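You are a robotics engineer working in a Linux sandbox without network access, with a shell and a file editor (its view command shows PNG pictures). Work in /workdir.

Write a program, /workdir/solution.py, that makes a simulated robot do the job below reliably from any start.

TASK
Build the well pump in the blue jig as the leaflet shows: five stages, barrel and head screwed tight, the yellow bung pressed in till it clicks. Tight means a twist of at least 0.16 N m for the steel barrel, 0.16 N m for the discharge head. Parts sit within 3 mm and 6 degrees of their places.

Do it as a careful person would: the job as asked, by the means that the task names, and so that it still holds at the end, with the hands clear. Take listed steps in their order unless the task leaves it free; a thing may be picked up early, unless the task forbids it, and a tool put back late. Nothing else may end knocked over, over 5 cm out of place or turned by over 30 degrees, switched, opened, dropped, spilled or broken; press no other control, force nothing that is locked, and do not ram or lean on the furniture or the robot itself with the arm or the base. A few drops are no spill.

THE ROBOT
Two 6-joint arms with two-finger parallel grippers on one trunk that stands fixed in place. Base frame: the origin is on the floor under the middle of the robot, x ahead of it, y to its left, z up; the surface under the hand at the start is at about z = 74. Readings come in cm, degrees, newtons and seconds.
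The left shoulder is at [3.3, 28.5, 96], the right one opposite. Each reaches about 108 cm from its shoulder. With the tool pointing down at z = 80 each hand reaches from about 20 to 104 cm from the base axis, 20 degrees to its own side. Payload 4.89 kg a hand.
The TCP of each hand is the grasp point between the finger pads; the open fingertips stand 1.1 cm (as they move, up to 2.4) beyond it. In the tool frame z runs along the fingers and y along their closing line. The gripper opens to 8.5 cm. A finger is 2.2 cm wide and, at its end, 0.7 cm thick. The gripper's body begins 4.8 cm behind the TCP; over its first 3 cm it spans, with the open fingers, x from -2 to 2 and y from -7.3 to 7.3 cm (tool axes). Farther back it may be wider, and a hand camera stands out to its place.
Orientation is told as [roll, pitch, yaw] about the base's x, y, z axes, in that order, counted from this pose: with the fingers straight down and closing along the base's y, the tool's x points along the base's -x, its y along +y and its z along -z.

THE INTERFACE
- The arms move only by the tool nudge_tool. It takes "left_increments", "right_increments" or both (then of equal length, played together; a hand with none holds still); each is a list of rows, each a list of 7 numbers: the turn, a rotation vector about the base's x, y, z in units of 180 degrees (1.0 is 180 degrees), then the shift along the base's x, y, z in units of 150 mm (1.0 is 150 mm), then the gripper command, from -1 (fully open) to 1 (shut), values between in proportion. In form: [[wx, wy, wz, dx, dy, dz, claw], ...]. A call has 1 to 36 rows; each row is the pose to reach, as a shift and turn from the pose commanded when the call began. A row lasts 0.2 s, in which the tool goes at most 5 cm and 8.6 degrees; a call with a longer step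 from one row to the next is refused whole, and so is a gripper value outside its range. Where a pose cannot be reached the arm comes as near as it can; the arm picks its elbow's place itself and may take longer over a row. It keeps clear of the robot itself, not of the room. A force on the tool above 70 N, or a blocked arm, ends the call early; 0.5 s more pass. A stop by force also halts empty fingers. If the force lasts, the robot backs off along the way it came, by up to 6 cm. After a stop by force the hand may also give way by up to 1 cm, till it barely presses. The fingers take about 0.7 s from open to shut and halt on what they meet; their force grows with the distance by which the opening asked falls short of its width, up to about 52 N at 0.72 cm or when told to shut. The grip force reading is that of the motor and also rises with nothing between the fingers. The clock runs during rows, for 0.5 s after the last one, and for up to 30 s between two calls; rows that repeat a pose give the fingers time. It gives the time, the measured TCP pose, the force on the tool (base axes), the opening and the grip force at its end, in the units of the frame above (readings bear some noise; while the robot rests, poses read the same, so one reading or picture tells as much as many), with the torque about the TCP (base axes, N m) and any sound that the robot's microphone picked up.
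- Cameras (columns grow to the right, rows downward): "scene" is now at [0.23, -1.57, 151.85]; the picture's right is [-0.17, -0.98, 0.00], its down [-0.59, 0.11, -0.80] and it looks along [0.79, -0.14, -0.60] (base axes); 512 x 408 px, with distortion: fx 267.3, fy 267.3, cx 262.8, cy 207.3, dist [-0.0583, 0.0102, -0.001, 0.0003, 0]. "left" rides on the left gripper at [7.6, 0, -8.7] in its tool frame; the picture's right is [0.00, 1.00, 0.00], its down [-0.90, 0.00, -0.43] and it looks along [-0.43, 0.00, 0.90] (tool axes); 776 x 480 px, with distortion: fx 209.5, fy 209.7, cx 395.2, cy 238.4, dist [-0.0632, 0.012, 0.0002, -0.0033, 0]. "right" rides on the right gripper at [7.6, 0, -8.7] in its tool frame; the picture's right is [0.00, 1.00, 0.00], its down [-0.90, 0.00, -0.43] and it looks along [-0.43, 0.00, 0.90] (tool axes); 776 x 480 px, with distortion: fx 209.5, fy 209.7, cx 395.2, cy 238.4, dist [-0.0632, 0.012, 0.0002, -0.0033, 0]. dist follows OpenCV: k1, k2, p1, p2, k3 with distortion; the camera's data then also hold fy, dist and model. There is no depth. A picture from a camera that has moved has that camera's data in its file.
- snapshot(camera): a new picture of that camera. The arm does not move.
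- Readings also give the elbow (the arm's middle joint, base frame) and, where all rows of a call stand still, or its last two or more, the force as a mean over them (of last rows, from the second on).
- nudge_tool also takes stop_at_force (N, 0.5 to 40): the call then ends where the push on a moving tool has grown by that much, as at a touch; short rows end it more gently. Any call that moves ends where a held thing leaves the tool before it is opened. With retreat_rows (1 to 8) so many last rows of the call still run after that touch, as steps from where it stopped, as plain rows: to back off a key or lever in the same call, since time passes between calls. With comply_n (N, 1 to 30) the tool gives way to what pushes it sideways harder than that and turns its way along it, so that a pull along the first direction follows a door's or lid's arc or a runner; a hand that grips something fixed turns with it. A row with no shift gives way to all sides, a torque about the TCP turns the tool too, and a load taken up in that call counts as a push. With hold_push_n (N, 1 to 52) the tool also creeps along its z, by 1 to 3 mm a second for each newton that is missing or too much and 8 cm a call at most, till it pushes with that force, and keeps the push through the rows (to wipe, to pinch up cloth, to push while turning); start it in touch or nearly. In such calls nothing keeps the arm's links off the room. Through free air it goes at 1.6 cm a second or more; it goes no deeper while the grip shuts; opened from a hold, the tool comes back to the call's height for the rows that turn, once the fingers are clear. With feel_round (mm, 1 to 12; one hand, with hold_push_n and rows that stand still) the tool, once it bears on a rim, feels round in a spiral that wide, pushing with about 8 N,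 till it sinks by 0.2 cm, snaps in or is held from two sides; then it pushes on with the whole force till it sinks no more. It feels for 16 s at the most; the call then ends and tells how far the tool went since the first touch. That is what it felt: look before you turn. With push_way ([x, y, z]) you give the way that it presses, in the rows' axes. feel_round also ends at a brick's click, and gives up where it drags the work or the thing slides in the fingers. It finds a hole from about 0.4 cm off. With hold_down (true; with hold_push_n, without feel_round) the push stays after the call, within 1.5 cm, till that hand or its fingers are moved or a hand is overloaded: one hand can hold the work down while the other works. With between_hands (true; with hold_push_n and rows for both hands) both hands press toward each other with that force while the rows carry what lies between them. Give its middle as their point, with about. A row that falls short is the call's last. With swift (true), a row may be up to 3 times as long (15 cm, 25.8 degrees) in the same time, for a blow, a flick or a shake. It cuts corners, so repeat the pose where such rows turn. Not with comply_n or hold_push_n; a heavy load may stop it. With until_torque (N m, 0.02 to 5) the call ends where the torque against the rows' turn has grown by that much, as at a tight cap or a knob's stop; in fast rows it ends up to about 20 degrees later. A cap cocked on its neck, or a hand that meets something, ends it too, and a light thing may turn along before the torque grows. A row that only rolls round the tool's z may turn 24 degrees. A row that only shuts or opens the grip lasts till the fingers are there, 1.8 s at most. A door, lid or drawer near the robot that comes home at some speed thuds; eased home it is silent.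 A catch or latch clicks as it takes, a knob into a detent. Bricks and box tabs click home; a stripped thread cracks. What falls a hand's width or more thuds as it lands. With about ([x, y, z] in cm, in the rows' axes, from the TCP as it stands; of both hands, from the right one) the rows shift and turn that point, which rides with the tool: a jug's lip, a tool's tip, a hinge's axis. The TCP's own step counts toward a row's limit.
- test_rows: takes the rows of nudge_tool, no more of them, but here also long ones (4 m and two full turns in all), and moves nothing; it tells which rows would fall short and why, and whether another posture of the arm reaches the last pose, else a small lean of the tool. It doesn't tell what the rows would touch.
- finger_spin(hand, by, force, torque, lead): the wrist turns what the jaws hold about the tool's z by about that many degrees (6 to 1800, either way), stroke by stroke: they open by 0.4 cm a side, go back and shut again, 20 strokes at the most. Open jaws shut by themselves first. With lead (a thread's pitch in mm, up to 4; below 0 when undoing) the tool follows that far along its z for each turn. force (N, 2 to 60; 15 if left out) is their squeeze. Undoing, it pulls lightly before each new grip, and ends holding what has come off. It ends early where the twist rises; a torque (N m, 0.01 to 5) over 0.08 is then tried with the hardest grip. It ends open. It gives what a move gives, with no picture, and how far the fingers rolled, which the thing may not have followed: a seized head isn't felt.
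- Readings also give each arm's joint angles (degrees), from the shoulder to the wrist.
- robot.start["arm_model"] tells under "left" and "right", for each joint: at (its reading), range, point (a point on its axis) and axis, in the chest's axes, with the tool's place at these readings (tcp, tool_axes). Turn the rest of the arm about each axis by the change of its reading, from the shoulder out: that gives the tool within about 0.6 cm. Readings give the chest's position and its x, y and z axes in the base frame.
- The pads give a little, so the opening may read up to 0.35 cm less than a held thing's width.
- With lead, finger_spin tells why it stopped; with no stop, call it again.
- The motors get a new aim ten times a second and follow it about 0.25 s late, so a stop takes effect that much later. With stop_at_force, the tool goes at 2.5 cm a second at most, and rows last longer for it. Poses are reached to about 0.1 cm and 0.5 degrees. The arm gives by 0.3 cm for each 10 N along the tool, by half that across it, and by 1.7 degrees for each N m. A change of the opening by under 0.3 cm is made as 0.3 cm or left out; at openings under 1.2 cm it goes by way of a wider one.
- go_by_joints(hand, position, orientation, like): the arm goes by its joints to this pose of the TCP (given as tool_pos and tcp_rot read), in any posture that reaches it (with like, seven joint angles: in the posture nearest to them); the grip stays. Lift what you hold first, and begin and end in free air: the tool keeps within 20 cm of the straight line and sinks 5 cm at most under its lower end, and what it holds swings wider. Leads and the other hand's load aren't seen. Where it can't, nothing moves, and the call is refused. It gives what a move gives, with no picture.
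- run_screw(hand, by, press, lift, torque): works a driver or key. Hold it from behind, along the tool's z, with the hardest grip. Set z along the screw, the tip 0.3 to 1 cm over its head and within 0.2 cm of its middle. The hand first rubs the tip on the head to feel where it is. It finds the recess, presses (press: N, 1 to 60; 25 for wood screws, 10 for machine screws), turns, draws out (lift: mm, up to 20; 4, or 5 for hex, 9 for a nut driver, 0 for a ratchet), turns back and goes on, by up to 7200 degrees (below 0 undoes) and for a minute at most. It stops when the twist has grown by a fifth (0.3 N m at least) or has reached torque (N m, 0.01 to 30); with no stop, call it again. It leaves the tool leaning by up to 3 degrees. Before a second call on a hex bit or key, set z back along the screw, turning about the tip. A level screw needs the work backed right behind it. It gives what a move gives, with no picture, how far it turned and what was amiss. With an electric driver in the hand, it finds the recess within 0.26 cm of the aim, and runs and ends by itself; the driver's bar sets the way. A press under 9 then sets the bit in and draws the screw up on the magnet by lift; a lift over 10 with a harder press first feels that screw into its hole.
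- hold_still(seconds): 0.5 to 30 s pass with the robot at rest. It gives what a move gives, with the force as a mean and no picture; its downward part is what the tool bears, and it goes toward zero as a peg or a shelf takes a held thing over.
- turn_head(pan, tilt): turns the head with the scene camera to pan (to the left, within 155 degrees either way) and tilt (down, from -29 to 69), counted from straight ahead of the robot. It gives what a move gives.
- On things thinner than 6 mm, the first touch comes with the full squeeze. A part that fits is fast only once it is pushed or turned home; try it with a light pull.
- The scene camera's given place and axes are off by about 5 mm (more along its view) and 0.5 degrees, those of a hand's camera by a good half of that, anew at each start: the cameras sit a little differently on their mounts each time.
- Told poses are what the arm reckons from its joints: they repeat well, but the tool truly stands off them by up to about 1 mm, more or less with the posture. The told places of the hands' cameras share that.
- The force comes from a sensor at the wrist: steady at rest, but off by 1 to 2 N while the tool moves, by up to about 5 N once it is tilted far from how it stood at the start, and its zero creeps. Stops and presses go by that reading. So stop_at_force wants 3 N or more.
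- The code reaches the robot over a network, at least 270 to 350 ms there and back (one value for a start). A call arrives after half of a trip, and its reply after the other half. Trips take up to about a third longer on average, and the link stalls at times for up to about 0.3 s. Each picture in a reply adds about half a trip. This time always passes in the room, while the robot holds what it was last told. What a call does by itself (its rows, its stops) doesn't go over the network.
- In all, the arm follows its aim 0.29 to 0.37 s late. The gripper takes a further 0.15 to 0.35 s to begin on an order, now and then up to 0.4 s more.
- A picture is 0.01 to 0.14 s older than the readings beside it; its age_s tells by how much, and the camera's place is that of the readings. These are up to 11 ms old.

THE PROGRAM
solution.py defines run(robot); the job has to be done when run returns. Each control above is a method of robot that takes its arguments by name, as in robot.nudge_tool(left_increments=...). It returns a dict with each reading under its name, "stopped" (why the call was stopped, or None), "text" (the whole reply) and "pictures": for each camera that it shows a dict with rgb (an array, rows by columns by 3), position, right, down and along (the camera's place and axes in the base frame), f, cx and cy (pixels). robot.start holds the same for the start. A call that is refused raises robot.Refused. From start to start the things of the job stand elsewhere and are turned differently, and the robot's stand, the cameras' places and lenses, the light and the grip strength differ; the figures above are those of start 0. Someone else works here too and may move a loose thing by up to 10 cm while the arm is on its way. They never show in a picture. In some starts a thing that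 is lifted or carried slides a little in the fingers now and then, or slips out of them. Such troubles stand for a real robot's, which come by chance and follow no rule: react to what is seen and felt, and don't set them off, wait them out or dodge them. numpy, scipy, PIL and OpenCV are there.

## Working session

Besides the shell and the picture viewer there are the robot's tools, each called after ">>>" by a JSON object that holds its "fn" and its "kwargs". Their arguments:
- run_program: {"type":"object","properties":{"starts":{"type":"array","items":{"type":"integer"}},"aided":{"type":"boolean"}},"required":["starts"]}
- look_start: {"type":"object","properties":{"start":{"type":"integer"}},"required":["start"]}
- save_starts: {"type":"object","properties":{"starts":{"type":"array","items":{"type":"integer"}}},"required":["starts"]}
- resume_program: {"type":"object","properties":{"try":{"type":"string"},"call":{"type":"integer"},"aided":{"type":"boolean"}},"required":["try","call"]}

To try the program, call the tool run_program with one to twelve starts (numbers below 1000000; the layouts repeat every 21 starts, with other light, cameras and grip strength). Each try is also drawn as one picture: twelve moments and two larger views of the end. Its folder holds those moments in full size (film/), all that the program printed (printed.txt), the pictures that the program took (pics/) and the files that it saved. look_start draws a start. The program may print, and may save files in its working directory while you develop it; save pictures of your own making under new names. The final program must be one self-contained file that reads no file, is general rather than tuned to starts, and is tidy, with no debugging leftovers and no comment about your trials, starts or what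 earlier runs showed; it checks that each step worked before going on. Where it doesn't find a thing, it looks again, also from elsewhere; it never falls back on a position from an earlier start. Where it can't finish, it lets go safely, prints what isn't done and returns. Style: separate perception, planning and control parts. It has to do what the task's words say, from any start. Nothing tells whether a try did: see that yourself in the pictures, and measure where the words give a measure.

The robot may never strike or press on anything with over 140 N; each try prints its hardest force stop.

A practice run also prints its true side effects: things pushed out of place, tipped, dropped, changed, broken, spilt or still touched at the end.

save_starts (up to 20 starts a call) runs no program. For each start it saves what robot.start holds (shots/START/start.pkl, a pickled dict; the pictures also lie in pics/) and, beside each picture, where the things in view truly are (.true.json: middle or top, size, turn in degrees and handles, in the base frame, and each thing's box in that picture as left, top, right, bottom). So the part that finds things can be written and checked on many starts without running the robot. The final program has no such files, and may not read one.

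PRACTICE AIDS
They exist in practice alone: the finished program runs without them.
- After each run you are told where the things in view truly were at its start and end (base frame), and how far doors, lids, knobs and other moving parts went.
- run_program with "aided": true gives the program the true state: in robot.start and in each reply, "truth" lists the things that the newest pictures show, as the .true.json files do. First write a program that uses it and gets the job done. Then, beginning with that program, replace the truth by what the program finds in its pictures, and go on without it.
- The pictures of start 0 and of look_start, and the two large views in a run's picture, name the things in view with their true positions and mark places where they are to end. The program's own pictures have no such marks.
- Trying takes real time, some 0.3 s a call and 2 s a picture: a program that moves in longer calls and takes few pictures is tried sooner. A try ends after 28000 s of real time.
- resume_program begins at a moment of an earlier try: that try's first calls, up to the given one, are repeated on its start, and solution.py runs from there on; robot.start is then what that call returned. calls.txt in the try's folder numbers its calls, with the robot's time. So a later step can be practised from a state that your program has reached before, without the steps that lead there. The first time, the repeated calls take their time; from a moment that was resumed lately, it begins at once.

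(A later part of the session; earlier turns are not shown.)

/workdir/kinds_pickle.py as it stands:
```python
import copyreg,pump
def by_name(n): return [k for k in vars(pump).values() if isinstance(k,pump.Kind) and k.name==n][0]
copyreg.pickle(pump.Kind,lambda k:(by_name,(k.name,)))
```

```bash
cd /workdir; cat src/c1_view* src/c2_detect* src/c3_fit*
```

```text
# ======================================================================================
# Perception
# ======================================================================================

EDGE_BLOOM = 0.4  # pixels by which bright faces seem to grow


class View:
    """A picture of a hand camera, with the pose of the tool that it was taken from."""
    MOUNT = Pose(np.array([7.6, 0.0, -8.7]), turn([0, 1, 0], -25.46) @ turn(UP, 90))

    def __init__(self, picture, tool, gap, mount=np.zeros(6)):
        self.rgb = np.ascontiguousarray(picture["rgb"], np.uint8)
        self.focal = np.array([picture["f"], picture.get("fy", picture["f"])])
        self.centre = np.array([picture["cx"], picture["cy"]])
        self.dist = np.array(picture.get("dist", np.zeros(5)), float)
        self.tool, self.gap = tool, gap
        self.set_mount(mount)
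        self.clear = self._clear_of_gripper()

    @cached_property
    def planes(self):
        """Red, green, blue and how grey each pixel is."""
        return np.dstack([self.rgb, 255 * (self.rgb.min(2) + 20.0) / (self.rgb.max(2) + 20.0)]).astype(np.uint8)

    def set_mount(self, correction):
        self.camera = self.tool @ Pose(correction[:3], from_turn_vector(correction[3:])) @ self.MOUNT

    def project(self, points):
        local = (points - self.camera.pos) @ self.camera.rot
        depth = np.maximum(local[..., 2], 0.3 * np.linalg.norm(local, axis=-1))
        x, y = local[..., 0] / depth, local[..., 1] / depth
        k1, k2, p1, p2, k3 = self.dist
        r2 = x * x + y * y
        radial = 1 + r2 * (k1 + r2 * (k2 + r2 * k3))
        bent = np.stack([x * radial + 2 * p1 * x * y + p2 * (r2 + 2 * x * x),
                         y * radial + p1 * (r2 + 2 * y * y) + 2 * p2 * x * y], -1)
        return bent * self.focal + self.centre

    @staticmethod
    def read(image, pixels):
        """The image's values at pixels of any array shape."""
        flat = np.asarray(pixels, np.float32).reshape(-1, 2)
        grid = np.pad(flat, ((0, -len(flat) % 512), (0, 0))).reshape(-1, 512, 2)
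        values = cv2.remap(image, grid, None, cv2.INTER_LINEAR).astype(np.float32)
        return values.reshape(-1, *image.shape[2:])[:len(flat)].reshape(*pixels.shape[:-1], *image.shape[2:])

    def sees(self, pixels):
        return self.read(self.clear, pixels) > 0.99

    def _clear_of_gripper(self):
        return self._clear_of([self.tool.apply(solid) for solid in gripper_solids(self.gap)])

    def _clear_of(self, solids):
        mask = np.ones(self.rgb.shape[:2], np.float32)
        for solid in solids:
            pixels = self.project(solid).astype(np.float32)
            cv2.fillConvexPoly(mask, cv2.convexHull(pixels).round().astype(np.int32), 0.0)
        return cv2.erode(mask, np.ones((5, 5)), borderValue=0)

    def past(self, solids):
        """The view with these convex solids, too, counted as hiding what is behind them."""
        view = copy.copy(self)
        view.clear = self.clear * self._clear_of(solids)
        return view

    def whole(self):
        """The view with nothing counted as hidden, for things that are nearer than the fingers."""
        view = copy.copy(self)
        view.clear = self._clear_of([])
        return view


@dataclass
class Outline:
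    """Edge points of a thing. Going `out` across an edge, the mix `colour` of a view's planes falls."""
    points: np.ndarray
    along: np.ndarray
    out: np.ndarray
    colour: np.ndarray

    @staticmethod
    def join(outlines):
        return Outline(*(np.concatenate([getattr(o, name) for o in outlines])
                         for name in ("points", "along", "out", "colour")))

    @staticmethod
    def circle(radius, height, colour, count=48):
        out = heading(np.arange(count) * 360.0 / count)
        return Outline(out * radius + UP * height, np.cross(UP, out), out, np.tile(colour, (count, 1)))

    @staticmethod
    def polygon(corners, colour, count=12, trim=0.08):
        """Corners run anticlockwise, seen from above."""
        share = np.linspace(trim, 1 - trim, count)[:, None]
        sides = []
        for a, b in zip(corners, np.roll(corners, -1, 0)):
            along = np.tile(unit(b - a), (count, 1))
            sides.append(Outline(a + share * (b - a), along, np.cross(along, UP), np.tile(colour, (count, 1))))
        return Outline.join(sides)

    def only(self, keep):
        return Outline(self.points[keep], self.along[keep], self.out[keep], self.colour[keep])

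    def facing(self, eye):
        """The sine of the angle under which the wall below each edge point is seen from the eye."""
        return np.sum(unit(eye - self.points) * self.out, 1)

    def drawn(self, view, pose):
        """Pixels of the points and the outward normals in the picture."""
        pixels = view.project(pose.apply(self.points))
        along = unit(view.project(pose.apply(self.points + 0.01 * self.along)) - pixels)
        out = view.project(pose.apply(self.points + 0.01 * self.out)) - pixels
        normals = along[:, ::-1] * [1, -1]
        return pixels, normals * np.sign(np.sum(normals * out, 1))[:, None]


def edge_strength(view, outline, pixels, normals):
    """The relative fall of each point's colour mix across the edge; pixels may have leading axes."""
    inner, outer = view.read(view.planes, pixels - 0.9 * normals), view.read(view.planes, pixels + 0.9 * normals)
    return np.sum((inner - outer) * outline.colour, -1)


def best_shift(view, outline, pose, reach):
    """The shift in the picture, up to reach pixels, that lays the outline best on edges."""
    pixels, normals = outline.drawn(view, pose)
    steps = np.arange(-math.ceil(reach), math.ceil(reach) + 1.0)
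    shifts = np.stack(np.meshgrid(steps, steps), -1).reshape(-1, 2)
    shifts = shifts[np.linalg.norm(shifts, axis=1) <= reach + 0.5]
    spots = pixels + shifts[:, None]
    score = np.sum(np.tanh(edge_strength(view, outline, spots, normals) / 40) * view.sees(spots), 1)
    return shifts[np.argmax(score)]


def find_edges(view, outline, pose, reach, shift=0.0):
    """Where the edges lie, within reach pixels of the outline: which points, their pixels and normals."""
    pixels, normals = outline.drawn(view, pose)
    offsets = np.arange(-reach - 0.5, reach + 0.51, 0.5)
    along = normals[:, ::-1] * [1, -1]
    spots = pixels + shift + offsets[:, None, None] * normals
    strength = sum(edge_strength(view, outline, spots + side * along, normals) for side in (-1, 0, 1)) / 3
    peak = np.argmax(strength * (1 - 0.3 * (offsets / offsets[-1]) ** 2)[:, None], 0)
    index, inner = np.arange(len(peak)), np.clip(peak, 1, len(offsets) - 2)
    before, top, after = (strength[inner + k, index] for k in (-1, 0, 1))
    fine = np.clip(0.5 * (before - after) / np.minimum(before - 2 * top + after, -1e-3), -1, 1)
    found = pixels + shift + (offsets[inner] + 0.5 * fine)[:, None] * normals
    good = (peak == inner) & (top > 7) & view.sees(found)
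    return good, found[good], normals[good]


def robust_solve(residuals, start, sigma, middle=None):
    """Least squares on pixel residuals, with outliers faded out and a normal prior on each parameter."""
    x, middle = np.array(start, float), np.zeros(len(start)) if middle is None else middle
    for _ in range(4):
        r = residuals(x)
        jacobian = np.stack([(residuals(x + 1e-3 * e) - r) / 1e-3 for e in np.eye(len(x))], 1)
        scale = max(0.45, 1.5 * np.median(np.abs(r))) if len(r) else 1.0
        weight = 1 / (1 + (r / scale) ** 2) ** 1.5
        normal = jacobian.T @ (jacobian * weight[:, None]) + np.diag(1 / np.square(sigma))
        x -= np.linalg.solve(normal, jacobian.T @ (weight * r) + (x - middle) / np.square(sigma))
    return x
def ramp(value, low, high):
    return np.clip((value - low) / (high - low), 0, 1)


def colour_classes(view):
    """Maps, from 0 to 1, of how each pixel's colour compares with that of the bench's green mat."""
    logs = np.log(cv2.GaussianBlur(view.rgb.astype(np.float32), (0, 0), 0.6) + 8)
    tone = np.stack([logs[..., 0] - logs[..., 1], logs[..., 2] - logs[..., 1], logs[..., 1]], -1)
    greenish = (tone[..., 0] < -0.2) & (tone[..., 1] < -0.04) & (tone[..., 2] > 4.0) & (view.clear > 0)
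    if greenish.sum() > 500:
        tone -= np.median(tone[greenish], 0)
    red, blue, light = tone[..., 0], tone[..., 1], tone[..., 2]
    thing = ramp(np.hypot(red - 0.03, blue), 0.11, 0.25)
    warm = ramp(red, 0.15, 0.28) * ramp(red, 0.9, 0.75)
    neutral = warm * ramp(red - blue, 0.55, 0.4)
    return {"thing": thing, "bench": 1 - thing, "warm": warm * ramp(light, -0.75, -0.5),
            "grey": neutral * ramp(light, -0.6, -0.4), "pale": neutral * ramp(light, -0.15, 0.1),
            "black": warm * ramp(light, -0.35, -0.55), "shade": ramp(light, 0.1, -0.3),
            "blue": ramp(blue - red, 0.2, 0.45), "red": ramp(red, 0.65, 0.85),
            "brass": warm * ramp(red - blue, 0.35, 0.6)}


class BenchMap:
    """A grid over part of the bench on which things are looked for, in one or more views."""
    CELL = 0.3

    def __init__(self, views, low, high):
        xs, ys = (np.arange(a, b, self.CELL, dtype=np.float32) for a, b in zip(low, high))
        x, y = np.meshgrid(xs, ys, indexing="ij")
        self.cells = np.stack([x, y, np.full_like(x, BENCH)], -1)
        self.views = views
        self.classes = [{name: (255 * level).astype(np.uint8) for name, level in colour_classes(view).items()}
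                        for view in views]
        self.pixels = {}

    def layer(self, index, name, height):
        """A colour class, as it looks on the level plane at that height; zero where it is hidden."""
        view = self.views[index]
        if (index, height) not in self.pixels:
            self.pixels[index, height] = view.project(self.cells + UP * height).astype(np.float32)
        shown, clear = (cv2.remap(image, self.pixels[index, height], None, cv2.INTER_LINEAR)
                        for image in (self.classes[index][name], view.clear))
        return shown * clear / 255, clear

    def kernel(self, points):
        half = math.ceil(np.abs(points).max() / self.CELL) + 1
        spots = points / self.CELL + half
        kernel = np.histogram2d(*spots.T, bins=2 * half + 1, range=[[-0.5, 2 * half + 0.5]] * 2)[0]
        return (kernel / kernel.sum()).astype(np.float32)

    def score(self, cues):
        """How well each cell fits cues (colour class, points round it, height, least share), over all views."""
        total, weights = 0.0, 1e-3
        kernels = [self.kernel(points) for _, points, _, _ in cues]
        for index, view in enumerate(self.views):
            fit, weight = 1.0, unit(view.camera.pos - self.cells)[..., 2] ** 6
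            for (name, _, height, least), kernel in zip(cues, kernels):
                shown, clear = (cv2.filter2D(m, -1, kernel) for m in self.layer(index, name, height))
                share = shown / np.maximum(clear, 1e-3)
                fit = fit * ramp(share, 0.4 * least, least) * (0.85 + 0.15 * share)
                weight = weight * ramp(clear, 0.5, 0.9)
            total, weights = total + fit * weight, weights + weight
        return total / np.maximum(weights, 0.05)

    def candidates(self, kind, floor=0.3):
        """Places where a thing of this kind may be, best first."""
        self.pixels = {}
        ring = heading(np.arange(0, 360, 3.0))[:, :2]
        score = self.score([(name, ring * radius, height, least) for name, radius, height, least in kind.cues])
        found = [Thing(kind, upright(self.cells[cell]), value) for cell, value in self.peaks(score, kind.radius, floor)]
        return sorted(found + (self._lying_barrels(floor) if kind is BARREL else []), key=lambda thing: -thing.score)

    def peaks(self, score, radius, floor):
        """(cell, score) of the cells that are the best within the radius, best first."""
        score = cv2.GaussianBlur(score, (0, 0), 0.7)
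        cells = np.argwhere((score > floor) & (score == ndimage.maximum_filter(score, int(2 * radius / self.CELL))))
        return sorted(((tuple(cell), float(score[tuple(cell)])) for cell in cells), key=lambda peak: -peak[1])

    def furniture(self):
        """Cells where no view shows the mat, and that join up with the map's border."""
        mat = np.max([self.layer(index, "bench", 0.0)[0] for index in range(len(self.views))], 0)
        covered = ndimage.grey_closing((mat < 0.5).astype(np.uint8), (7, 7), mode="nearest")
        labels = ndimage.label(ndimage.grey_opening(covered, (7, 12), mode="nearest"))[0]
        return np.isin(labels, np.r_[labels[0], labels[-1], labels[:, 0], labels[:, -1]]) & (labels > 0)

    def _lying_barrels(self, floor):
        def patch(lengths, widths, angle):
            u, v = np.meshgrid(lengths, widths)
            return (u.reshape(-1, 1) * heading(angle) + v.reshape(-1, 1) * heading(angle + 90))[:, :2]

        half, radius, angles = BARREL.height / 2, BARREL.radius, np.arange(0, 180, 10.0)
        length, width = np.arange(-half + 0.3, half, 0.2), np.arange(-1.2, 1.3, 0.2)
        scores = np.array([self.score([("warm", patch(length, width, angle), 2 * radius - 0.2, 0.95),
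                                       ("bench", patch(length, [-radius - 1.0, radius + 1.0], angle), radius, 0.85),
                                       ("bench", patch([-half - 2.0, half + 2.0], width, angle), radius, 0.3)])
                           for angle in angles])
        best = angles[np.argmax(scores, 0)]
        return [Thing(BARREL, on_side(self.cells[cell] + UP * radius, best[cell], BARREL.height), score, either_way=True)
                for cell, score in self.peaks(scores.max(0), radius, floor)]
def outline_of(edges, eye):
    """The circles of a part that can be seen from the eye, which is given in the part's axes."""
    circles = []
    for radius, height, colour, side in edges:
        circle = Outline.circle(radius, height, colour, int(24 + 12 * radius))
        facing = circle.facing(eye)
        shown = {"": np.isfinite(facing), "far": facing < -0.03, "near": facing > 0.03, "end": facing > 0.55 * facing.max()}
        if side == "end":
            circle.out = np.tile(UP if height else -UP, (len(facing), 1))
        circles.append(circle.only(shown[side]))
    return Outline.join(circles)


def fit_circles(edges, views, pose, freedom, reach=0.0):
    """Lays a part's circles on the edges in the views.

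    freedom: how far the pose may be off, along and about its own x, y and z; reach: how far to search first.
    Returns the pose and the share of the outline that lies on edges.
    """
    def moved(x):
        return pose @ Pose(x[:3], from_turn_vector(x[3:6]))

    def residuals(x):
        at = moved(x)
        return np.concatenate([np.sum((view.project(at.apply(outline.points)) - pixels) * normals, 1)
                               + x[6] * np.sign(outline.colour.sum(1)) for view, outline, pixels, normals in seen])

    sigma = np.r_[np.maximum(freedom, 1e-3), 0.3]
    middle = np.r_[np.zeros(6), EDGE_BLOOM]
    x = middle
    for width in (2.0, 1.5, 1.5):
        seen, visible = [], 0
        for view in views:
            at = moved(x)
            outline = outline_of(edges, at.inverse().apply(view.camera.pos))
            pixels_per_cm = view.focal[0] / np.linalg.norm(at.pos - view.camera.pos)
            shift = best_shift(view, outline, at, reach * pixels_per_cm) if reach and width > 1.5 else 0.0
            good, pixels, normals = find_edges(view, outline, at, width, shift)
            seen.append((view, outline.only(good), pixels, normals))
            visible += view.sees(view.project(at.apply(outline.points))).sum()
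        if sum(len(pixels) for _, _, pixels, _ in seen) < 8:
            return pose, 0.0
        x = robust_solve(residuals, x, sigma, middle)
    return moved(x), float(np.sum(np.abs(residuals(x)) < 0.7) / max(visible, 20))


def polygon_yaw(views, pose, corners, radii, height):
    """The turn about the pose's z to a corner of a bright polygon whose corners reach through the radii."""
    angles = np.arange(0, 360, 3.0)
    spots = pose.apply(np.array([heading(angles) * radius + UP * height for radius in radii]))
    level = sum(view.read(view.rgb, view.project(spots))[..., 0].mean(0) for view in views)
    return math.degrees(np.angle(np.mean(level * np.exp(1j * corners * np.radians(angles))))) / corners


def square_foot_yaw(views, pose):
    """The turn about the pose's z to the sides of the housing's square foot."""
    foot = Outline.polygon(rectangle(FOOT_HALF, FOOT_HALF, FOOT_HEIGHT), RED, 24, 0.1)
    foot = foot.only(np.linalg.norm(foot.points[:, :2], axis=1) > 3.05)
    yaws = np.arange(-45, 45, 0.5)
    scores = np.zeros(len(yaws))
    for view in views:
        for k, yaw in enumerate(yaws):
            at = pose @ Pose(np.zeros(3), turn(UP, yaw))
            eye = at.inverse().apply(view.camera.pos)
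            passing = foot.points + (eye - foot.points) * (HOUSING.height - FOOT_HEIGHT) / (eye[2] - FOOT_HEIGHT)
            pixels, normals = foot.drawn(view, at)
            shown = (np.linalg.norm(passing[:, :2], axis=1) > 2.9) & view.sees(pixels)
            scores[k] += np.sum(np.tanh(edge_strength(view, foot, pixels, normals) / 80) * shown)
    return float(yaws[np.argmax(ndimage.gaussian_filter1d(scores, 2, mode="wrap"))])


def calibrate(views, jig):
    """How a camera sits on its mount and where the jig is, from views of the jig from several sides."""
    plate = Outline.polygon(rectangle(*JIG_PLATE, 0.0), BLUE, 16)
    pocket = Outline.polygon(rectangle(JIG_POCKET, JIG_POCKET, JIG_WALL), -BLUE, 10)
    middle = np.r_[np.zeros(6), jig.pos[:2], BENCH + JIG_FLOOR, 0.0, EDGE_BLOOM]
    sigma = np.r_[[0.3] * 6, 3.0, 3.0, 0.1, 5.0, 0.5]

    def placed(x):
        for view in views:
            view.set_mount(x[:6])
        return Pose(x[6:9], turn(UP, x[9]))

    def residuals(x):
        at = placed(x)
        return np.concatenate([np.sum((view.project(at.apply(outline.points)) - pixels) * normals, 1)
                               + x[10] * outline.colour[:, 2] for view, outline, pixels, normals in seen])

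    x = middle
    for reach, width in ((18, 2.0), (4, 2.0), (0, 1.5), (0, 1.5)):
        seen, at = [], placed(x)
        for view in views:
            eye = at.inverse().apply(view.camera.pos)
            wall_pixels = -pocket.facing(eye) * JIG_WALL * view.focal[0] / np.linalg.norm(eye)
            outline = Outline.join([plate, pocket.only(wall_pixels > 1.5)])
            good, pixels, normals = find_edges(view, outline, at, width, best_shift(view, outline, at, reach))
            seen.append((view, outline.only(good), pixels, normals))
        x = robust_solve(residuals, robust_solve(residuals, x, sigma, middle), sigma, middle)
    if np.sum(np.abs(residuals(x)) < 0.7) < 30 * len(views):
        raise Trouble("the jig's edges were not found")
    return x[:6], placed(x)


def keyed(kind, views, pose):
    """The pose, turned so that its x meets a side of the part's square or octagon, or a corner of its hexagon."""
    if kind is HOUSING:
        return pose.spun(square_foot_yaw(views, pose))
    if kind is IMPELLER:
        return pose.spun(wrap(polygon_yaw(views, pose, 6, (0.52, 0.56, 0.6), kind.height) + 30, 60))
    if kind is HEAD:
        radii = HEAD_HALF * np.array([1.01, 1.035, 1.06])
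        return pose.spun(wrap(polygon_yaw(views, pose, 8, radii, kind.height) + 22.5, 45))
    return pose


def fit_part(kind, views, pose, freedom, reach):
    return fit_circles(kind.edges, [view.whole() for view in views] if kind is SHAFT else views, pose, freedom, reach)


def measure(kind, views, pose, freedom, reach):
    """The pose of a part that is thought to be at this one, or None if the views do not show it."""
    pose, support = fit_part(kind, views, pose, freedom, reach)
    return pose if support > 0.3 else None


def measure_held(kind, view, pose):
    """The same for a part in the fingers; None also if it has clearly sunk, tipped or shifted in them."""
    level, support = fit_part(kind, [view], pose, [0.5, 0.5, 0, 0, 0, 0], 0.4)
    free, free_support = fit_part(kind, [view], pose, [0.5, 0.5, 0.5, 8, 8, 0], 0.8)
    change = pose.inverse() @ free
    if free_support > max(support + 0.15, 0.5) and (change.pos[2] < -0.35 or change.tilt > 4.5):
        return None
    return level if (support > 0.3 or free_support > 0.45) and np.linalg.norm(level.pos - pose.pos) < 0.4 else None


def measure_on_axis(kind, views, seat, top):
    """The pose of a part that is at its seat in the pump or has stuck above it, no higher than top; or None."""
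    rises = np.arange(0.0, max(top - seat.pos[2], 0.0) + 0.8, 0.8)
    fits = [fit_part(kind, views, seat.shifted(UP * rise), [0.3, 0.3, 0.6, 4, 4, 0], 0.5) for rise in rises]
    fits = [(support, pose) for pose, support in fits if support > 0.45 and pose.tilt < 10.0
            and pose.pos[2] > seat.pos[2] - 1.1 and np.linalg.norm((pose.pos - seat.pos)[:2]) < 0.8]
    return max(fits, key=lambda fit: fit[0])[1] if fits else None


def vane_contrast(view, pose):
    """How strongly the brightness ripples round the top of a diffuser; its underside is smooth."""
    rings = np.array([heading(np.arange(0, 360, 3.0)) * radius + UP * 1.75 for radius in np.arange(1.3, 2.15, 0.1)])
    levels = np.log(8 + view.read(view.rgb, view.project(pose.apply(rings)))[..., 0])
    return np.abs(np.fft.rfft(levels))[:, [7, 9, 15, 17]].mean() / levels.shape[1]


def shows_top(kind, views, pose):
    """Whether a part that lies flat, in about this pose, has its top up."""
    pose, support = fit_part(kind, views, pose, [1, 1, 0, 0, 0, 0], 0.7)
    if kind is DIFFUSER:
        return np.median([vane_contrast(view, pose) for view in views]) > 0.012
    return support > 0.6


def sits_at(pose, seat):
    """Whether a measured pose agrees with the seat, as far as the cameras can tell."""
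    if pose is None:
        return False
    off = pose.pos - seat.pos
    return np.linalg.norm(off[:2]) < 0.45 and off[2] < 0.6 and pose.tilt < 6.5
```

```bash
cd /workdir; cat src/b_shapes* src/c3b_shadow*
```

```text
# ======================================================================================
# Shapes of the gripper and of the work
# ======================================================================================

BENCH = 74.0
PAD_HALF_WIDTH = 1.1


def tip_length(gap):
    """How far the fingertips stand beyond the TCP at this opening."""
    return float(np.interp(gap, [0, 1.5, 3.3, 4.4, 5.5, 6.0, 7.0, 8.5], [2.36, 2.38, 2.27, 2.14, 1.95, 1.84, 1.54, 1.03]))


def slab(half_width, section):
    """Corners of a solid that has this (y, z) section and reaches half_width to either side in x."""
    return np.array([[side * half_width, y, z] for side in (-1, 1) for y, z in section])


def gripper_solids(gap):
    """Convex solids, by their corners in tool axes, that cover the fingers and the palm."""
    pad, tip = gap / 2, tip_length(gap)
    solids = [slab(2.0, [(-2.4, -4.8), (2.4, -4.8), (4.2, -7.5), (4.2, -9.0), (-4.2, -9.0), (-4.2, -7.5)])]
    for mirror in ([1, 1, 1], [1, -1, 1]):
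        solids.append(slab(PAD_HALF_WIDTH, [(pad, tip), (pad + 0.75, tip), (pad + 1.4, tip - 3.9), (pad, tip - 3.9)]) * mirror)
        solids.append(slab(1.95, [(pad + 0.2, tip - 3.9), (pad + 2.9, tip - 3.9), (7.3, -9.0), (0.5, -8.0)]) * mirror)
    return solids


def pads(gap):
    return gripper_solids(gap)[1::2]


def block(low, high):
    return np.array([[x, y, z] for x in (low[0], high[0]) for y in (low[1], high[1]) for z in (low[2], high[2])])


WRIST_SOLIDS = [np.vstack([block((6.6, -1.5, -11.8), (10.0, 1.5, -8.4)), block((3.0, -1.5, -14.0), (5.0, 1.5, -11.5))]),
                block((-5.5, -3.0, -13.0), (0.0, 3.0, -9.0)),
                np.vstack([heading(np.arange(0, 360, 45.0)) * 4.3 + UP * z for z in (-10.3, -17.0)])]


def hand_points(gap):
    """Points all over the hand, in tool axes."""
    return np.vstack([np.linspace(a, b, 9) for solid in gripper_solids(gap) + WRIST_SOLIDS
                      for a, b in itertools.combinations(solid, 2)])


def rectangle(half_x, half_y, height):
    return np.array([[half_x, half_y, height], [-half_x, half_y, height],
                     [-half_x, -half_y, height], [half_x, -half_y, height]])


def cylinder_points(radius, height):
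    ring = heading(np.linspace(0, 360, int(8 + 8 * radius), endpoint=False)) * radius
    walls = [ring + UP * z for z in np.linspace(0, height, int(height / 1.2) + 2)]
    return np.vstack(walls + [ring[::2] / 2 + UP * height])


RED, GREEN, BLUE, GREY = np.eye(4)
JIG_PLATE, JIG_FLOOR, JIG_POCKET, JIG_WALL = (5.13, 6.15), 0.8, 2.93, 1.0
POCKET_FLOOR, POCKET_DEPTH = BENCH + 1.0, 1.0
FOOT_HALF, FOOT_HEIGHT = 2.83, 1.0
HEAD_HALF = 2.25
BRONZE = ("brass", "grey", "black")


@dataclass(frozen=True, eq=False)
class Kind:
    """A round part, standing upright; heights count from its foot.

    profile: (radius, height of its top) of the cylinders that it is stacked from; bore: the radius of a wide hole.
    cues: rings (colour class, radius, height, least share) by which it is found.
    edges: circles (radius, height, colour mix that falls outward, side) by which it is measured;
    a side of "far" or "near" keeps only the arc that is on the silhouette.
    grip: the fingers' opening on it, the height of the pads' lowest corners and how far these stay behind its axis.
    flats: the angle between the faces that the pads lie on, or zero where they take a round wall.
    lean: how far the fingers lean from upright when they hold it. colours: the colour classes that it shows.
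    """
    name: str
    count: int
    profile: tuple
    cues: tuple = ()
    edges: tuple = ()
    grip: tuple = (0.0, 0.0, 0.0)
    bore: float = 0.0
    flats: float = 0.0
    lean: float = 35.0
    colours: tuple = ("grey", "black")

    @cached_property
    def radius(self):
        return max(radius for radius, _ in self.profile)

    @property
    def height(self):
        return self.profile[-1][1]

    @property
    def grip_width(self):
        return self.grip[0]

    @property
    def is_long(self):
        return self.height > 10.0

    @property
    def is_flat(self):
        return self.height < self.radius

    @cached_property
    def rims(self):
        """Points on the lower and the upper rim of each cylinder."""
        ring, feet = heading(np.arange(0, 360, 18.0)), (0.0, *(top for _, top in self.profile))
        return np.array([np.vstack([ring * radius + UP * foot, ring * radius + UP * top])
                         for (radius, top), foot in zip(self.profile, feet)])

    @cached_property
    def flip(self):
        """The part turned end for end, in its own axes."""
        return Pose(UP * self.height, turn([1, 0, 0], 180))

    @cached_property
    def rests(self):
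        """The tilts at which it can lie by itself: on a side of its section's hull, with its bulk over that side."""
        section = self.rims[:, [0, 10, 20, 30]][..., [0, 2]]
        bulk = np.average(section.mean(1), 0, np.ptp(section[..., 0], axis=1) ** 2 * np.ptp(section[..., 1], axis=1))
        corners = section.reshape(-1, 2)[ConvexHull(section.reshape(-1, 2)).vertices]
        return sorted({round(math.degrees(math.acos(unit(b - a)[0]))) for a, b in zip(corners, np.roll(corners, -1, 0))
                       if min((bulk - a) @ unit(b - a), (b - bulk) @ unit(b - a)) > 0.04 * self.height + 0.1})

    def resting(self, rot, place):
        """The pose with these axes in which it touches the bench's level, with its middle over the place."""
        foot = (place - rot[:, 2] * self.height / 2) * LEVEL
        return Pose(foot + UP * (BENCH - (self.rims @ rot[2]).min()), rot)


HOUSING = Kind("suction housing", 1, ((3.9, 0.2), (3.0, 1.0), (2.76, 5.0), (2.3, 5.2)),
               (("grey", 1.9, 5.2, 0.8), ("thing", 2.5, 5.0, 0.8), ("thing", 2.4, 1.0, 0.8), ("bench", 5.0, 2.0, 0.5)),
               ((2.76, 5.0, RED, ""), (1.11, 5.2, -RED, "")), (5.5, 2.2, 0.6))
BAND = Kind("strainer band", 1, ((3.0, 2.0),),
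            (("thing", 2.9, 2.0, 0.55), ("bench", 1.7, 1.2, 0.7), ("bench", 3.9, 1.2, 0.6)),
            ((3.0, 2.0, RED, ""), (2.77, 2.0, -RED, "")), (6.0, 0.25, 0.5), bore=2.77)
IMPELLER = Kind("impeller", 5, ((2.2, 0.85), (0.8, 1.6)),
                (("pale", 1.7, 0.85, 0.85), ("bench", 3.0, 0.6, 0.6), ("shade", 0.2, 1.6, 0.4)),
                ((2.21, 0.85, RED, ""), (1.18, 0.85, -RED, ""), (0.8, 1.6, RED, "")),
                (4.4, 0.12, 0.22), colours=("grey",))
DIFFUSER = Kind("diffuser", 5, ((2.75, 1.7), (2.45, 1.95)),
                (("black", 2.3, 1.8, 0.8), ("black", 1.5, 1.7, 0.8), ("bench", 3.7, 1.0, 0.6)),
                ((2.75, 1.7, RED - GREEN, "far"), (2.75, 0.0, RED - GREEN, "near"), (0.9, 1.25, 2 * GREEN - RED, "")),
                (5.5, 0.2, 0.4), colours=("black",))
BUSH = Kind("bronze bush", 1, ((0.75, 1.4),),
            (("warm", 0.58, 1.4, 0.7), ("shade", 0.1, 1.4, 0.4), ("bench", 1.6, 0.8, 0.75)),
            ((0.69, 1.4, RED, ""), (0.45, 1.4, -RED, "")), (1.5, 0.3, 0.35), colours=BRONZE)
SEAT = Kind("valve seat", 1, ((2.75, 1.2), (1.05, 2.0)),
            (("blue", 2.2, 1.2, 0.85), ("bench", 3.6, 0.7, 0.6)),
            ((2.74, 1.2, BLUE - RED, "far"), (2.72, 1.2, BLUE, "near"), (1.67, 1.2, -BLUE, ""), (0.77, 2.0, -BLUE, "")),
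            (5.5, 0.15, 0.35), colours=("blue",))
POPPET = Kind("valve poppet", 1, ((2.0, 0.4), (1.35, 1.9)),
              (("red", 1.6, 0.5, 0.85), ("red", 0.6, 1.9, 0.85), ("bench", 2.9, 0.6, 0.6)),
              ((2.0, 0.4, RED - GREEN, "far"), (2.0, 0.0, RED - GREEN, "near"), (1.25, 1.9, RED, "")),
              (2.7, 0.65, 0.4), colours=("red", "black"))
SPRING = Kind("valve spring", 1, ((1.65, 1.7),),
              (("thing", 1.57, 0.9, 0.45), ("bench", 0.6, 0.9, 0.7), ("bench", 2.6, 0.9, 0.7)),
              ((1.62, 1.55, GREY, "far"), (1.62, 0.2, GREY, "near"), (1.46, 1.55, -GREY, "near"), (1.46, 0.2, -GREY, "far")),
              (3.3, 0.15, 0.35), bore=1.48)
HEAD = Kind("discharge head", 1, ((2.75, 1.1), (3.0, 2.15), (2.35, 4.3)),
            (("warm", 1.8, 4.3, 0.8), ("brass", 2.7, 2.2, 0.5), ("shade", 0.8, 4.3, 0.7), ("bench", 4.2, 2.0, 0.5)),
            ((1.38, 4.3, -RED, ""), (3.0, 2.15, RED - GREEN, "far")), (4.5, 2.75, 0.55), flats=45.0, colours=BRONZE)
BUNG = Kind("yellow bung", 1, ((1.38, 0.55), (1.85, 0.78), (1.0, 2.0)),
            (("brass", 1.4, 0.8, 0.85), ("brass", 0.4, 2.0, 0.85), ("bench", 2.7, 0.8, 0.6)),
            ((1.84, 0.76, RED - BLUE, "far"), (1.84, 0.76, RED, "near"), (0.97, 2.0, RED, "")),
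            (2.0, 0.9, 0.35), colours=("brass",))
SHAFT = Kind("pump shaft", 1, ((0.82, 4.0), (0.54, 12.4), (0.38, 14.0)),
             (("pale", 0.1, 14.0, 0.5), ("grey", 0.68, 4.0, 0.4), ("bench", 0.9, 14.0, 0.45)),
             ((0.32, 14.0, RED, ""),), (1.0, 7.5, 0.6))
BARREL = Kind("steel barrel", 1, ((3.0, 12.2),),
              (("grey", 2.9, 12.2, 0.3), ("shade", 2.0, 12.2, 0.9), ("bench", 3.7, 12.2, 0.5)),
              ((3.0, 12.2, RED, ""), (2.8, 12.2, -RED, "")), (6.0, 8.7, 0.55), bore=2.8, lean=42.0)
STAND = Kind("shaft stand", 1, ((3.3, 3.0),),
             (("pale", 1.7, 3.0, 0.7), ("pale", 2.2, 3.0, 0.7), ("bench", 4.3, 2.0, 0.5)))
JIG = Kind("jig", 1, ((8.0, 1.8),), (("blue", 4.7, 0.8, 0.85), ("blue", 2.0, 0.8, 0.85), ("bench", 8.6, 0.5, 0.45)))
LOOSE_KINDS = (SEAT, POPPET, BUNG, DIFFUSER, IMPELLER, HEAD, HOUSING, STAND, SHAFT, BARREL, BAND, SPRING, BUSH)
REVERSIBLE = (BARREL, BAND, BUSH, SPRING)
MIRRORING = (HOUSING, SHAFT, BARREL, BAND)
SHAFT_IN_STAND = 0.4


@dataclass(eq=False)
class Thing:
    """A thing on the bench; the pose is that of its foot, with z along its axis.

    either_way: its ends look alike, and nothing is known yet of which is its foot.
    tumbled: it has fallen anyhow, and is known by its silhouette alone.
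    """
    kind: Kind
    pose: Pose
    score: float = 1.0
    either_way: bool = False
    tumbled: bool = False

    @property
    def middle(self):
        return self.pose.apply(UP * self.kind.height / 2)

    @property
    def standing(self):
        return self.pose.tilt < 1.0 and not self.tumbled

    @property
    def top(self):
        return self.solid()[:, 2].max()

    def surface(self):
        return self.pose.apply(cylinder_points(self.kind.radius, self.kind.height))

    def solid(self):
        ring = heading(np.arange(0, 360, 30.0)) * self.kind.radius * 1.03
        return self.pose.apply(np.vstack([ring, ring + UP * self.kind.height]))

    def distance(self, other):
        """The level distance between the two things' axes."""
        mine, theirs = (t.pose.apply(UP * np.linspace(0.1, 0.9, 9)[:, None] * t.kind.height) for t in (self, other))
        return np.linalg.norm((mine[:, None] - theirs)[..., :2], axis=-1).min()


@dataclass(frozen=True)
class Step:
    """A picture of the leaflet.

    seat: the height of the part's foot over the pocket's floor when it is home.
    guide: the part of the pump by which it is aimed. push: the hardest push that it may need.
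    key: the angle after which its square or hexagon fits again.
    catch: how far over its seat it first meets its thread or its snap.
    tight_below: the height of its foot below which a push fit has it, so that it must not be pulled.
    """
    kind: Kind
    seat: float
    guide: Kind
    push: float = 8.0
    key: float = 0.0
    catch: float = 0.0
    tight_below: float = 0.0

    @property
    def entered(self):
        """The height of the part's foot when it has gone as far as a plain push takes it."""
        return POCKET_FLOOR + self.seat + self.catch


STAGE, THREAD_LENGTH, THREAD_LEAD = 1.7, 0.45, 0.15
STEPS = (Step(HOUSING, 0.0, JIG, 12.0, 90.0), Step(BAND, 1.6, HOUSING), Step(SHAFT, 1.2, HOUSING),
         *(step for k in range(5) for step in (Step(IMPELLER, 5.2 + STAGE * k, SHAFT, 34.0, 60.0, tight_below=13.1),
                                               Step(DIFFUSER, 5.0 + STAGE * k, IMPELLER, 12.0))),
         Step(BUSH, 13.6, SHAFT, 25.0, tight_below=14.6), Step(SEAT, 13.5, SHAFT, 25.0, tight_below=14.5),
         Step(POPPET, 14.7, SEAT, 12.0), Step(SPRING, 15.2, POPPET), Step(BARREL, 3.7, SEAT, 10.0, catch=THREAD_LENGTH),
         Step(HEAD, 14.8, BARREL, 10.0, catch=THREAD_LENGTH), Step(BUNG, 18.5, HEAD, 4.0, catch=0.12))
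def silhouette(kind, drawn, size):
    """A mask of the part, from 0 to 255; drawn(points) gives the pixels of points in the part's axes."""
    def fill(pixels, value):
        cv2.fillConvexPoly(mask, cv2.convexHull((pixels * 16).astype(np.int32)), value, cv2.LINE_AA, 4)

    mask = np.zeros(size, np.uint8)
    for pixels in drawn(kind.rims):
        fill(pixels, 255)
    if kind.bore:
        ends = drawn(kind.rims[0] * [kind.bore / kind.radius, kind.bore / kind.radius, 1]).astype(np.float32)
        area, hole = cv2.intersectConvexConvex(*map(cv2.convexHull, np.split(ends, 2)))
        if area > 1:
            fill(hole[:, 0], 0)
    return mask


class Silhouettes:
    """Finds a part that lies in any way, by what a map's views show of its colours besides the known things."""

    def __init__(self, kind, bench, scene):
        self.kind, self.bench, self.views = kind, bench, bench.views
        self.evidence = [self._evidence(view, scene) for view in self.views]
        self.supports = scene.obstacles(with_walls=False)

    def _evidence(self, view, scene):
        """Up to 1 where a pixel may show the part, below 0 where it shows mat or jig, 0 where it cannot tell."""
        def beside(things, solids=()):
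            return view.past([t.pose.apply(rims * [1.06, 1.06, 1]) for t in things for rims in t.kind.rims] + [*solids]).clear

        classes, jig, known = colour_classes(view), scene.jig.pose, scene.things + scene.pump
        plate = [jig.apply(np.vstack([rectangle(*np.add(JIG_PLATE, 0.15), z) for z in (0.0, JIG_FLOOR)]))]
        bolts = [jig.apply(corner + block((-0.7, -0.7, 0), (0.7, 0.7, 0.5)))
                 for corner in rectangle(*np.subtract(JIG_PLATE, 1.0), JIG_FLOOR)]
        own = sum(classes[name] * beside([t for t in known if name in t.kind.colours], plate if name == "blue" else bolts)
                  for name in self.kind.colours)
        ground = np.maximum(classes["bench"], classes["blue"] * (1 - beside([], plate)) * ("blue" not in self.kind.colours))
        against = 0.2 if self.kind is BAND else 0.7 - 0.65 * classes["shade"] * (self.kind in MIRRORING)
        return (np.minimum(own, 1 - ground) - against * ground * beside(known)) * scene.mat_in(view)

    def layer(self, height):
        """The evidence on the map's grid at that height over the bench, from the views that look down on it."""
        cells = self.bench.cells + UP * height
        weights = np.array([ramp(unit(view.camera.pos - cells)[..., 2], 0.5, 0.85) * view.sees(view.project(cells))
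                            for view in self.views])
        seen = np.array([view.read(evidence, view.project(cells)) for view, evidence in zip(self.views, self.evidence)])
        return (np.sum(seen * weights, 0) / np.maximum(weights.sum(0), 1.0)).astype(np.float32)

    def guesses(self, tilts, rise=0.0):
        """Poses with these tilts, that high over the bench, in which the part's plan covers much evidence, best first."""
        kind, bench, found = self.kind, self.bench, []
        half = math.ceil((math.hypot(kind.radius, kind.height / 2) + 0.8) / bench.CELL)
        for tilt in tilts:
            layer = None
            for azimuth in np.arange(0, 360, 6.0 if kind.is_long else 30.0) if tilt % 180 else [0.0]:
                pose = kind.resting(turn(UP, azimuth) @ turn([0, 1, 0], tilt), np.zeros(3)).shifted(UP * rise)
                if layer is None:
                    layer = self.layer(pose.apply(UP * kind.height / 2)[2] - BENCH + (0.7 if kind is BAND else 0.0))
                plan = silhouette(kind, lambda p: pose.apply(p)[..., 1::-1] / bench.CELL + half, (2 * half + 1,) * 2)
                around = cv2.dilate(plan, np.ones((5, 5), np.uint8)) - plan
                score = cv2.filter2D(layer, -1, plan / 255) - 0.5 * cv2.filter2D(np.maximum(layer, 0), -1, around / 255)
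                found += [(value, pose.shifted(bench.cells[cell] * LEVEL)) for cell, value in bench.peaks(score, 4.0, 0.0)[:3]]
        return [pose for _, pose in sorted(found, key=lambda guess: -guess[0])]

    def places(self, count=4):
        """The likeliest places of the part, well apart."""
        places = []
        for pose in self.guesses(self.kind.rests):
            middle = pose.apply(UP * self.kind.height / 2)
            places += [middle] * all(np.linalg.norm(middle - other) > 10.0 for other in places)
        return places[:count]

    def overlap(self, pose):
        """How much evidence the part covers in this pose, less what sticks out round it, and its area; in cm2."""
        kind, total, area = self.kind, 0.0, 0.0
        for view, evidence in zip(self.views, self.evidence):
            scale = view.focal[0] / np.linalg.norm(pose.apply(UP * kind.height / 2) - view.camera.pos)
            rims = view.project(pose.apply(kind.rims))
            margin = math.ceil(0.35 * scale)
            low = np.maximum(rims.min((0, 1)).astype(int) - margin - 1, 0)
            high = np.maximum(rims.max((0, 1)).astype(int) + margin + 2, 0)
            window = evidence[low[1]:high[1], low[0]:high[0]]
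            if window.size:
                mask = silhouette(kind, lambda p: view.project(pose.apply(p)) - low, window.shape)
                around = cv2.dilate(mask, np.ones((2 * margin + 1,) * 2, np.uint8)) - mask
                total += (np.vdot(mask, window) - np.vdot(around, np.maximum(window, 0))) / (255 * scale ** 2)
                area += np.sum(mask * np.where(window == 0, 0.4, 1.0)) / (255 * scale ** 2)
        return total, area

    def support_near(self, place):
        """How high over the bench the things reach on which a part at that place could rest."""
        near = np.linalg.norm((self.supports - place)[:, :2], axis=1) < max(self.kind.radius, self.kind.height / 2) + 0.3
        return self.supports[near, 2].max(initial=BENCH) - BENCH

    def climb(self, pose, steps, propped):
        """Improves a pose by single moves; only a propped part may tilt and rise. Returns (merit, pose)."""
        def rated(rot, place, rise):
            return self.overlap(kind.resting(rot, place).shifted(UP * rise))[0], rot, place, rise

        kind, ways = self.kind, np.vstack([np.eye(3), -np.eye(3)])
        best = rated(pose.rot, pose.apply(UP * kind.height / 2), max(pose.apply(kind.rims)[..., 2].min() - BENCH, 0.0))
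        for step in steps:
            angle = math.degrees(step / max(kind.radius, kind.height / 2))
            own = ways @ turn(UP, azimuth_of(best[1][:, 2])).T
            moves = [(np.eye(3), way * step) for way in own if propped or abs(way[2]) < 0.5]
            moves += [(turn(way, angle), np.zeros(3)) for way in own if propped or abs(way[2]) > 0.5]
            for _ in range(5):
                before = best
                for spin, shift in moves:
                    _, rot, place, rise = best
                    if -1e-6 < rise + shift[2] < max(self.support_near(place + shift), rise) + 1e-6:
                        best = max(best, rated(spin @ rot, place + shift, rise + shift[2]), key=lambda guess: guess[0])
                if best is before:
                    break
        return best[0], kind.resting(best[1], best[2]).shifted(UP * best[3])

    def best_fit(self, starts, propped):
        guesses = sorted((self.climb(pose, [0.5], propped) for pose in starts), key=lambda guess: -guess[0])
        return max((self.climb(pose, [0.25, 0.12, 0.06], propped) for _, pose in guesses[:4]), key=lambda guess: guess[0])

    def find(self):
        """The part in the pose that fits best, lying by itself or else propped on something; or None."""
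        kind = self.kind
        starts = [pose for tilt in kind.rests for pose in self.guesses([tilt])[:6]]
        if not starts:
            return None
        merit, pose = self.best_fit(starts, False)
        starts = [pose, *self.guesses(kind.rests, 1.8)[:4], *self.guesses([] if kind.is_long else [25, 155])[:8]]
        starts = [start for start in starts if self.support_near(start.apply(UP * kind.height / 2))]
        if starts:
            propped = self.best_fit(starts, True)
            pose = propped[1] if propped[0] > 1.05 * merit else pose
        cover, area = self.overlap(pose)
        return Thing(kind, pose, cover / max(area, 1.0), kind in REVERSIBLE, tumbled=True)
```

```bash
cd /workdir; cat tmp/views.py tmp/zv.py tmp/lg.sh; ls runs | tail -3; ls runs/023 | head -20; cat tmp/t49.py; cat tmp/t61.py
```

```text
import sys,pickle,glob; sys.path.insert(0,'/workdir'); sys.path.insert(0,'/workdir/tmp')
from crop2 import *
import kinds_pickle
np.set_printoptions(precision=3,suppress=True,linewidth=200)
def lv(f):
    d=pickle.load(open(f,'rb')); v=View.__new__(View); v.__dict__.update(d); v.rgb=cv2.imdecode(d["rgb"],1); v.clear=v._clear_of_gripper(); return v
def V(run,n): return lv(glob.glob('/workdir/runs/%s*/v%04d.pkl'%(run,n))[0])
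def allv(run,tag=''):
    for f in sorted(glob.glob('/workdir/runs/%s*/v*.pkl'%run)):
        if tag in pickle.load(open(f,'rb'))['tag']: v=lv(f); v.file=f; yield v
def _old(s,k):
    if k=='missed': s.missed=[]; return s.missed
    if k=='mat':
        rims=cv2.findContours((s.room_map>0.8).astype(np.uint8),cv2.RETR_EXTERNAL,cv2.CHAIN_APPROX_NONE)[0]
        c=max(rims,key=cv2.contourArea)[:,0,::-1]; s.mat=np.c_[c*0.3+s.LOW,np.full(len(c),74.)]; return s.mat
    raise AttributeError(k)
Scene.__getattr__=_old
import sys; sys.path.insert(0,'/workdir/tmp')
from views import *
# zv.py start:call,call:x,y,z:half ...
ims=[]
for a in sys.argv[1:]:
    run,ns,P,h=a.split(':'); d=sorted(glob.glob('/workdir/runs/*_start'+run))[-1]
    for n in ns.split(','):
        im,_=zoom(lv(d+'/v%04d.pkl'%int(n)),np.array(eval(P),float),float(h),280); cv2.putText(im,run+':'+n,(3,15),0,0.5,(0,0,255),1); ims.append(im)
sheet(ims,6)
#!/bin/bash
# lg.sh run from to [width]
awk -v a=$2 -v b=$3 '{n=($1=="#")?$2:$1} n+0>=a&&n+0<=b||(!(n+0)&&on){print} {if(n+0)on=(n+0>=a&&n+0<=b)}' /workdir/runs/*_start$1/log.txt | grep -v "^STATE\|^  File\|^    \|^Traceback" | sed -E 's/ off \[[^]]*\]//; s/ T \[[^]]*\]//; s/follow2//; s/  +/ /g' | cut -c1-${4:-140}
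023_start112
023_start113
023_start114
import sys,time; sys.path.insert(0,'/workdir/tmp')
from views import *
import pump
W={'suction housing':'housing','strainer band':'band','pump shaft':'pump shaft','valve seat':'seat'}
def case(f):
    s,kind,place,n,k,truth=pickle.load(open(f,'rb')); run=f.split('/')[1]
    fs=[g for g in sorted(glob.glob('runs/%s/v*.pkl'%run)) if int(g[-8:-4])<=n][-k:]; views=[lv(g) for g in fs]
    if not hasattr(s,'mat'):
        rims=cv2.findContours((s.room_map>0.8).astype(np.uint8),cv2.RETR_EXTERNAL,cv2.CHAIN_APPROX_NONE)[0]
        c=max(rims,key=cv2.contourArea)[:,0,::-1]; s.mat=np.c_[c*0.3+s.LOW,np.full(len(c),74.)]
    T={}
    for v in views:
        for t in v.truth or []: T[t['name'],tuple(np.round(t['centre']))]=t
    mine=[t for t in T.values() if kind.name in t['name'] or kind.name.split()[-1] in t['name'].split() and 'stand' not in t['name']]
    known=[t for t in s.things+s.pump if t.kind is kind]
    mine=[t for t in mine if all(np.linalg.norm(k.middle-t['centre'])>1.5 for k in known)]
    # how wrong the known things are
    wrong=0
    for t in T.values():
        if np.linalg.norm((np.array(t['centre'])-place)[:2])<20 and t not in mine and 'jig' not in t['name'] and all(np.linalg.norm(k.middle-t['centre'])>1.0 for k in s.things+s.pump): wrong+=1
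    return s,kind,place,views,mine,wrong
if __name__=='__main__':
    fs=sorted(glob.glob('runs/020_*/search_*.pkl'),key=lambda f:(f.split('/')[1],int(f.split('_')[-1][:-4])))[int(sys.argv[1])::int(sys.argv[2])]
    for f in fs:
        s,kind,place,views,mine,wrong=case(f); t0=time.time()
        th=s.search(kind,views,place)
        mine=sorted(mine,key=lambda t:np.linalg.norm(np.array(t['centre'])-(th.middle if th else place)))
        tr=mine[0] if mine else None
        err=np.linalg.norm(th.middle-tr['centre']) if th and tr else -1
        print(f[14:-4].replace('/search',''),'%-8s'%kind.name[-8:],'w%d'%wrong,'%.0fs'%(time.time()-t0),'est',(th.middle.round(1),round(th.pose.tilt),round(float(th.score),2),'T' if th.tumbled else 'S') if th else None,'true',(tr['centre'],tr['tilt'],'d%.0f'%np.linalg.norm((tr['centre']-place)[:2])) if tr else None,'err %.1f'%err,flush=True)
import sys; sys.path.insert(0,'/workdir/tmp')
from t49 import *
import re
fs=sorted(glob.glob('runs/02[01]_*/search_*.pkl'),key=lambda f:(f.split('/')[1],int(f.split('_')[-1][:-4])))[int(sys.argv[1])::int(sys.argv[2])]
for f in fs:
    n=int(f.split('_')[-1][:-4]); m=re.search(r'SEARCH %d .*? r(\d+)'%n,open(f.rsplit('/',1)[0]+'/log.txt').read())
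    s,kind,place,views,mine,wrong=case(f)
    if len(sys.argv)>3 and kind.name.split()[-1] not in sys.argv[3]: continue
    th=s.search(kind,views,place,float(m.group(1)) if m else 20.0)
    mine=sorted(mine,key=lambda t:np.linalg.norm(np.array(t['centre'])-(th.middle if th else place)))
    tr=mine[0] if mine else None
    err=np.linalg.norm(th.middle-tr['centre']) if th and tr else -1
    print(f[14:-4].replace('/search',''),'%-8s'%kind.name[-8:],'est',(round(th.pose.tilt),round(float(th.score),2),'T' if th.tumbled else 'S') if th else None,'true',(tr['tilt'],'d%.0f'%np.linalg.norm((tr['centre']-place)[:2])) if tr else None,'err %.1f'%err,flush=True)ls: cannot access 'runs/023': No such file or directory
```

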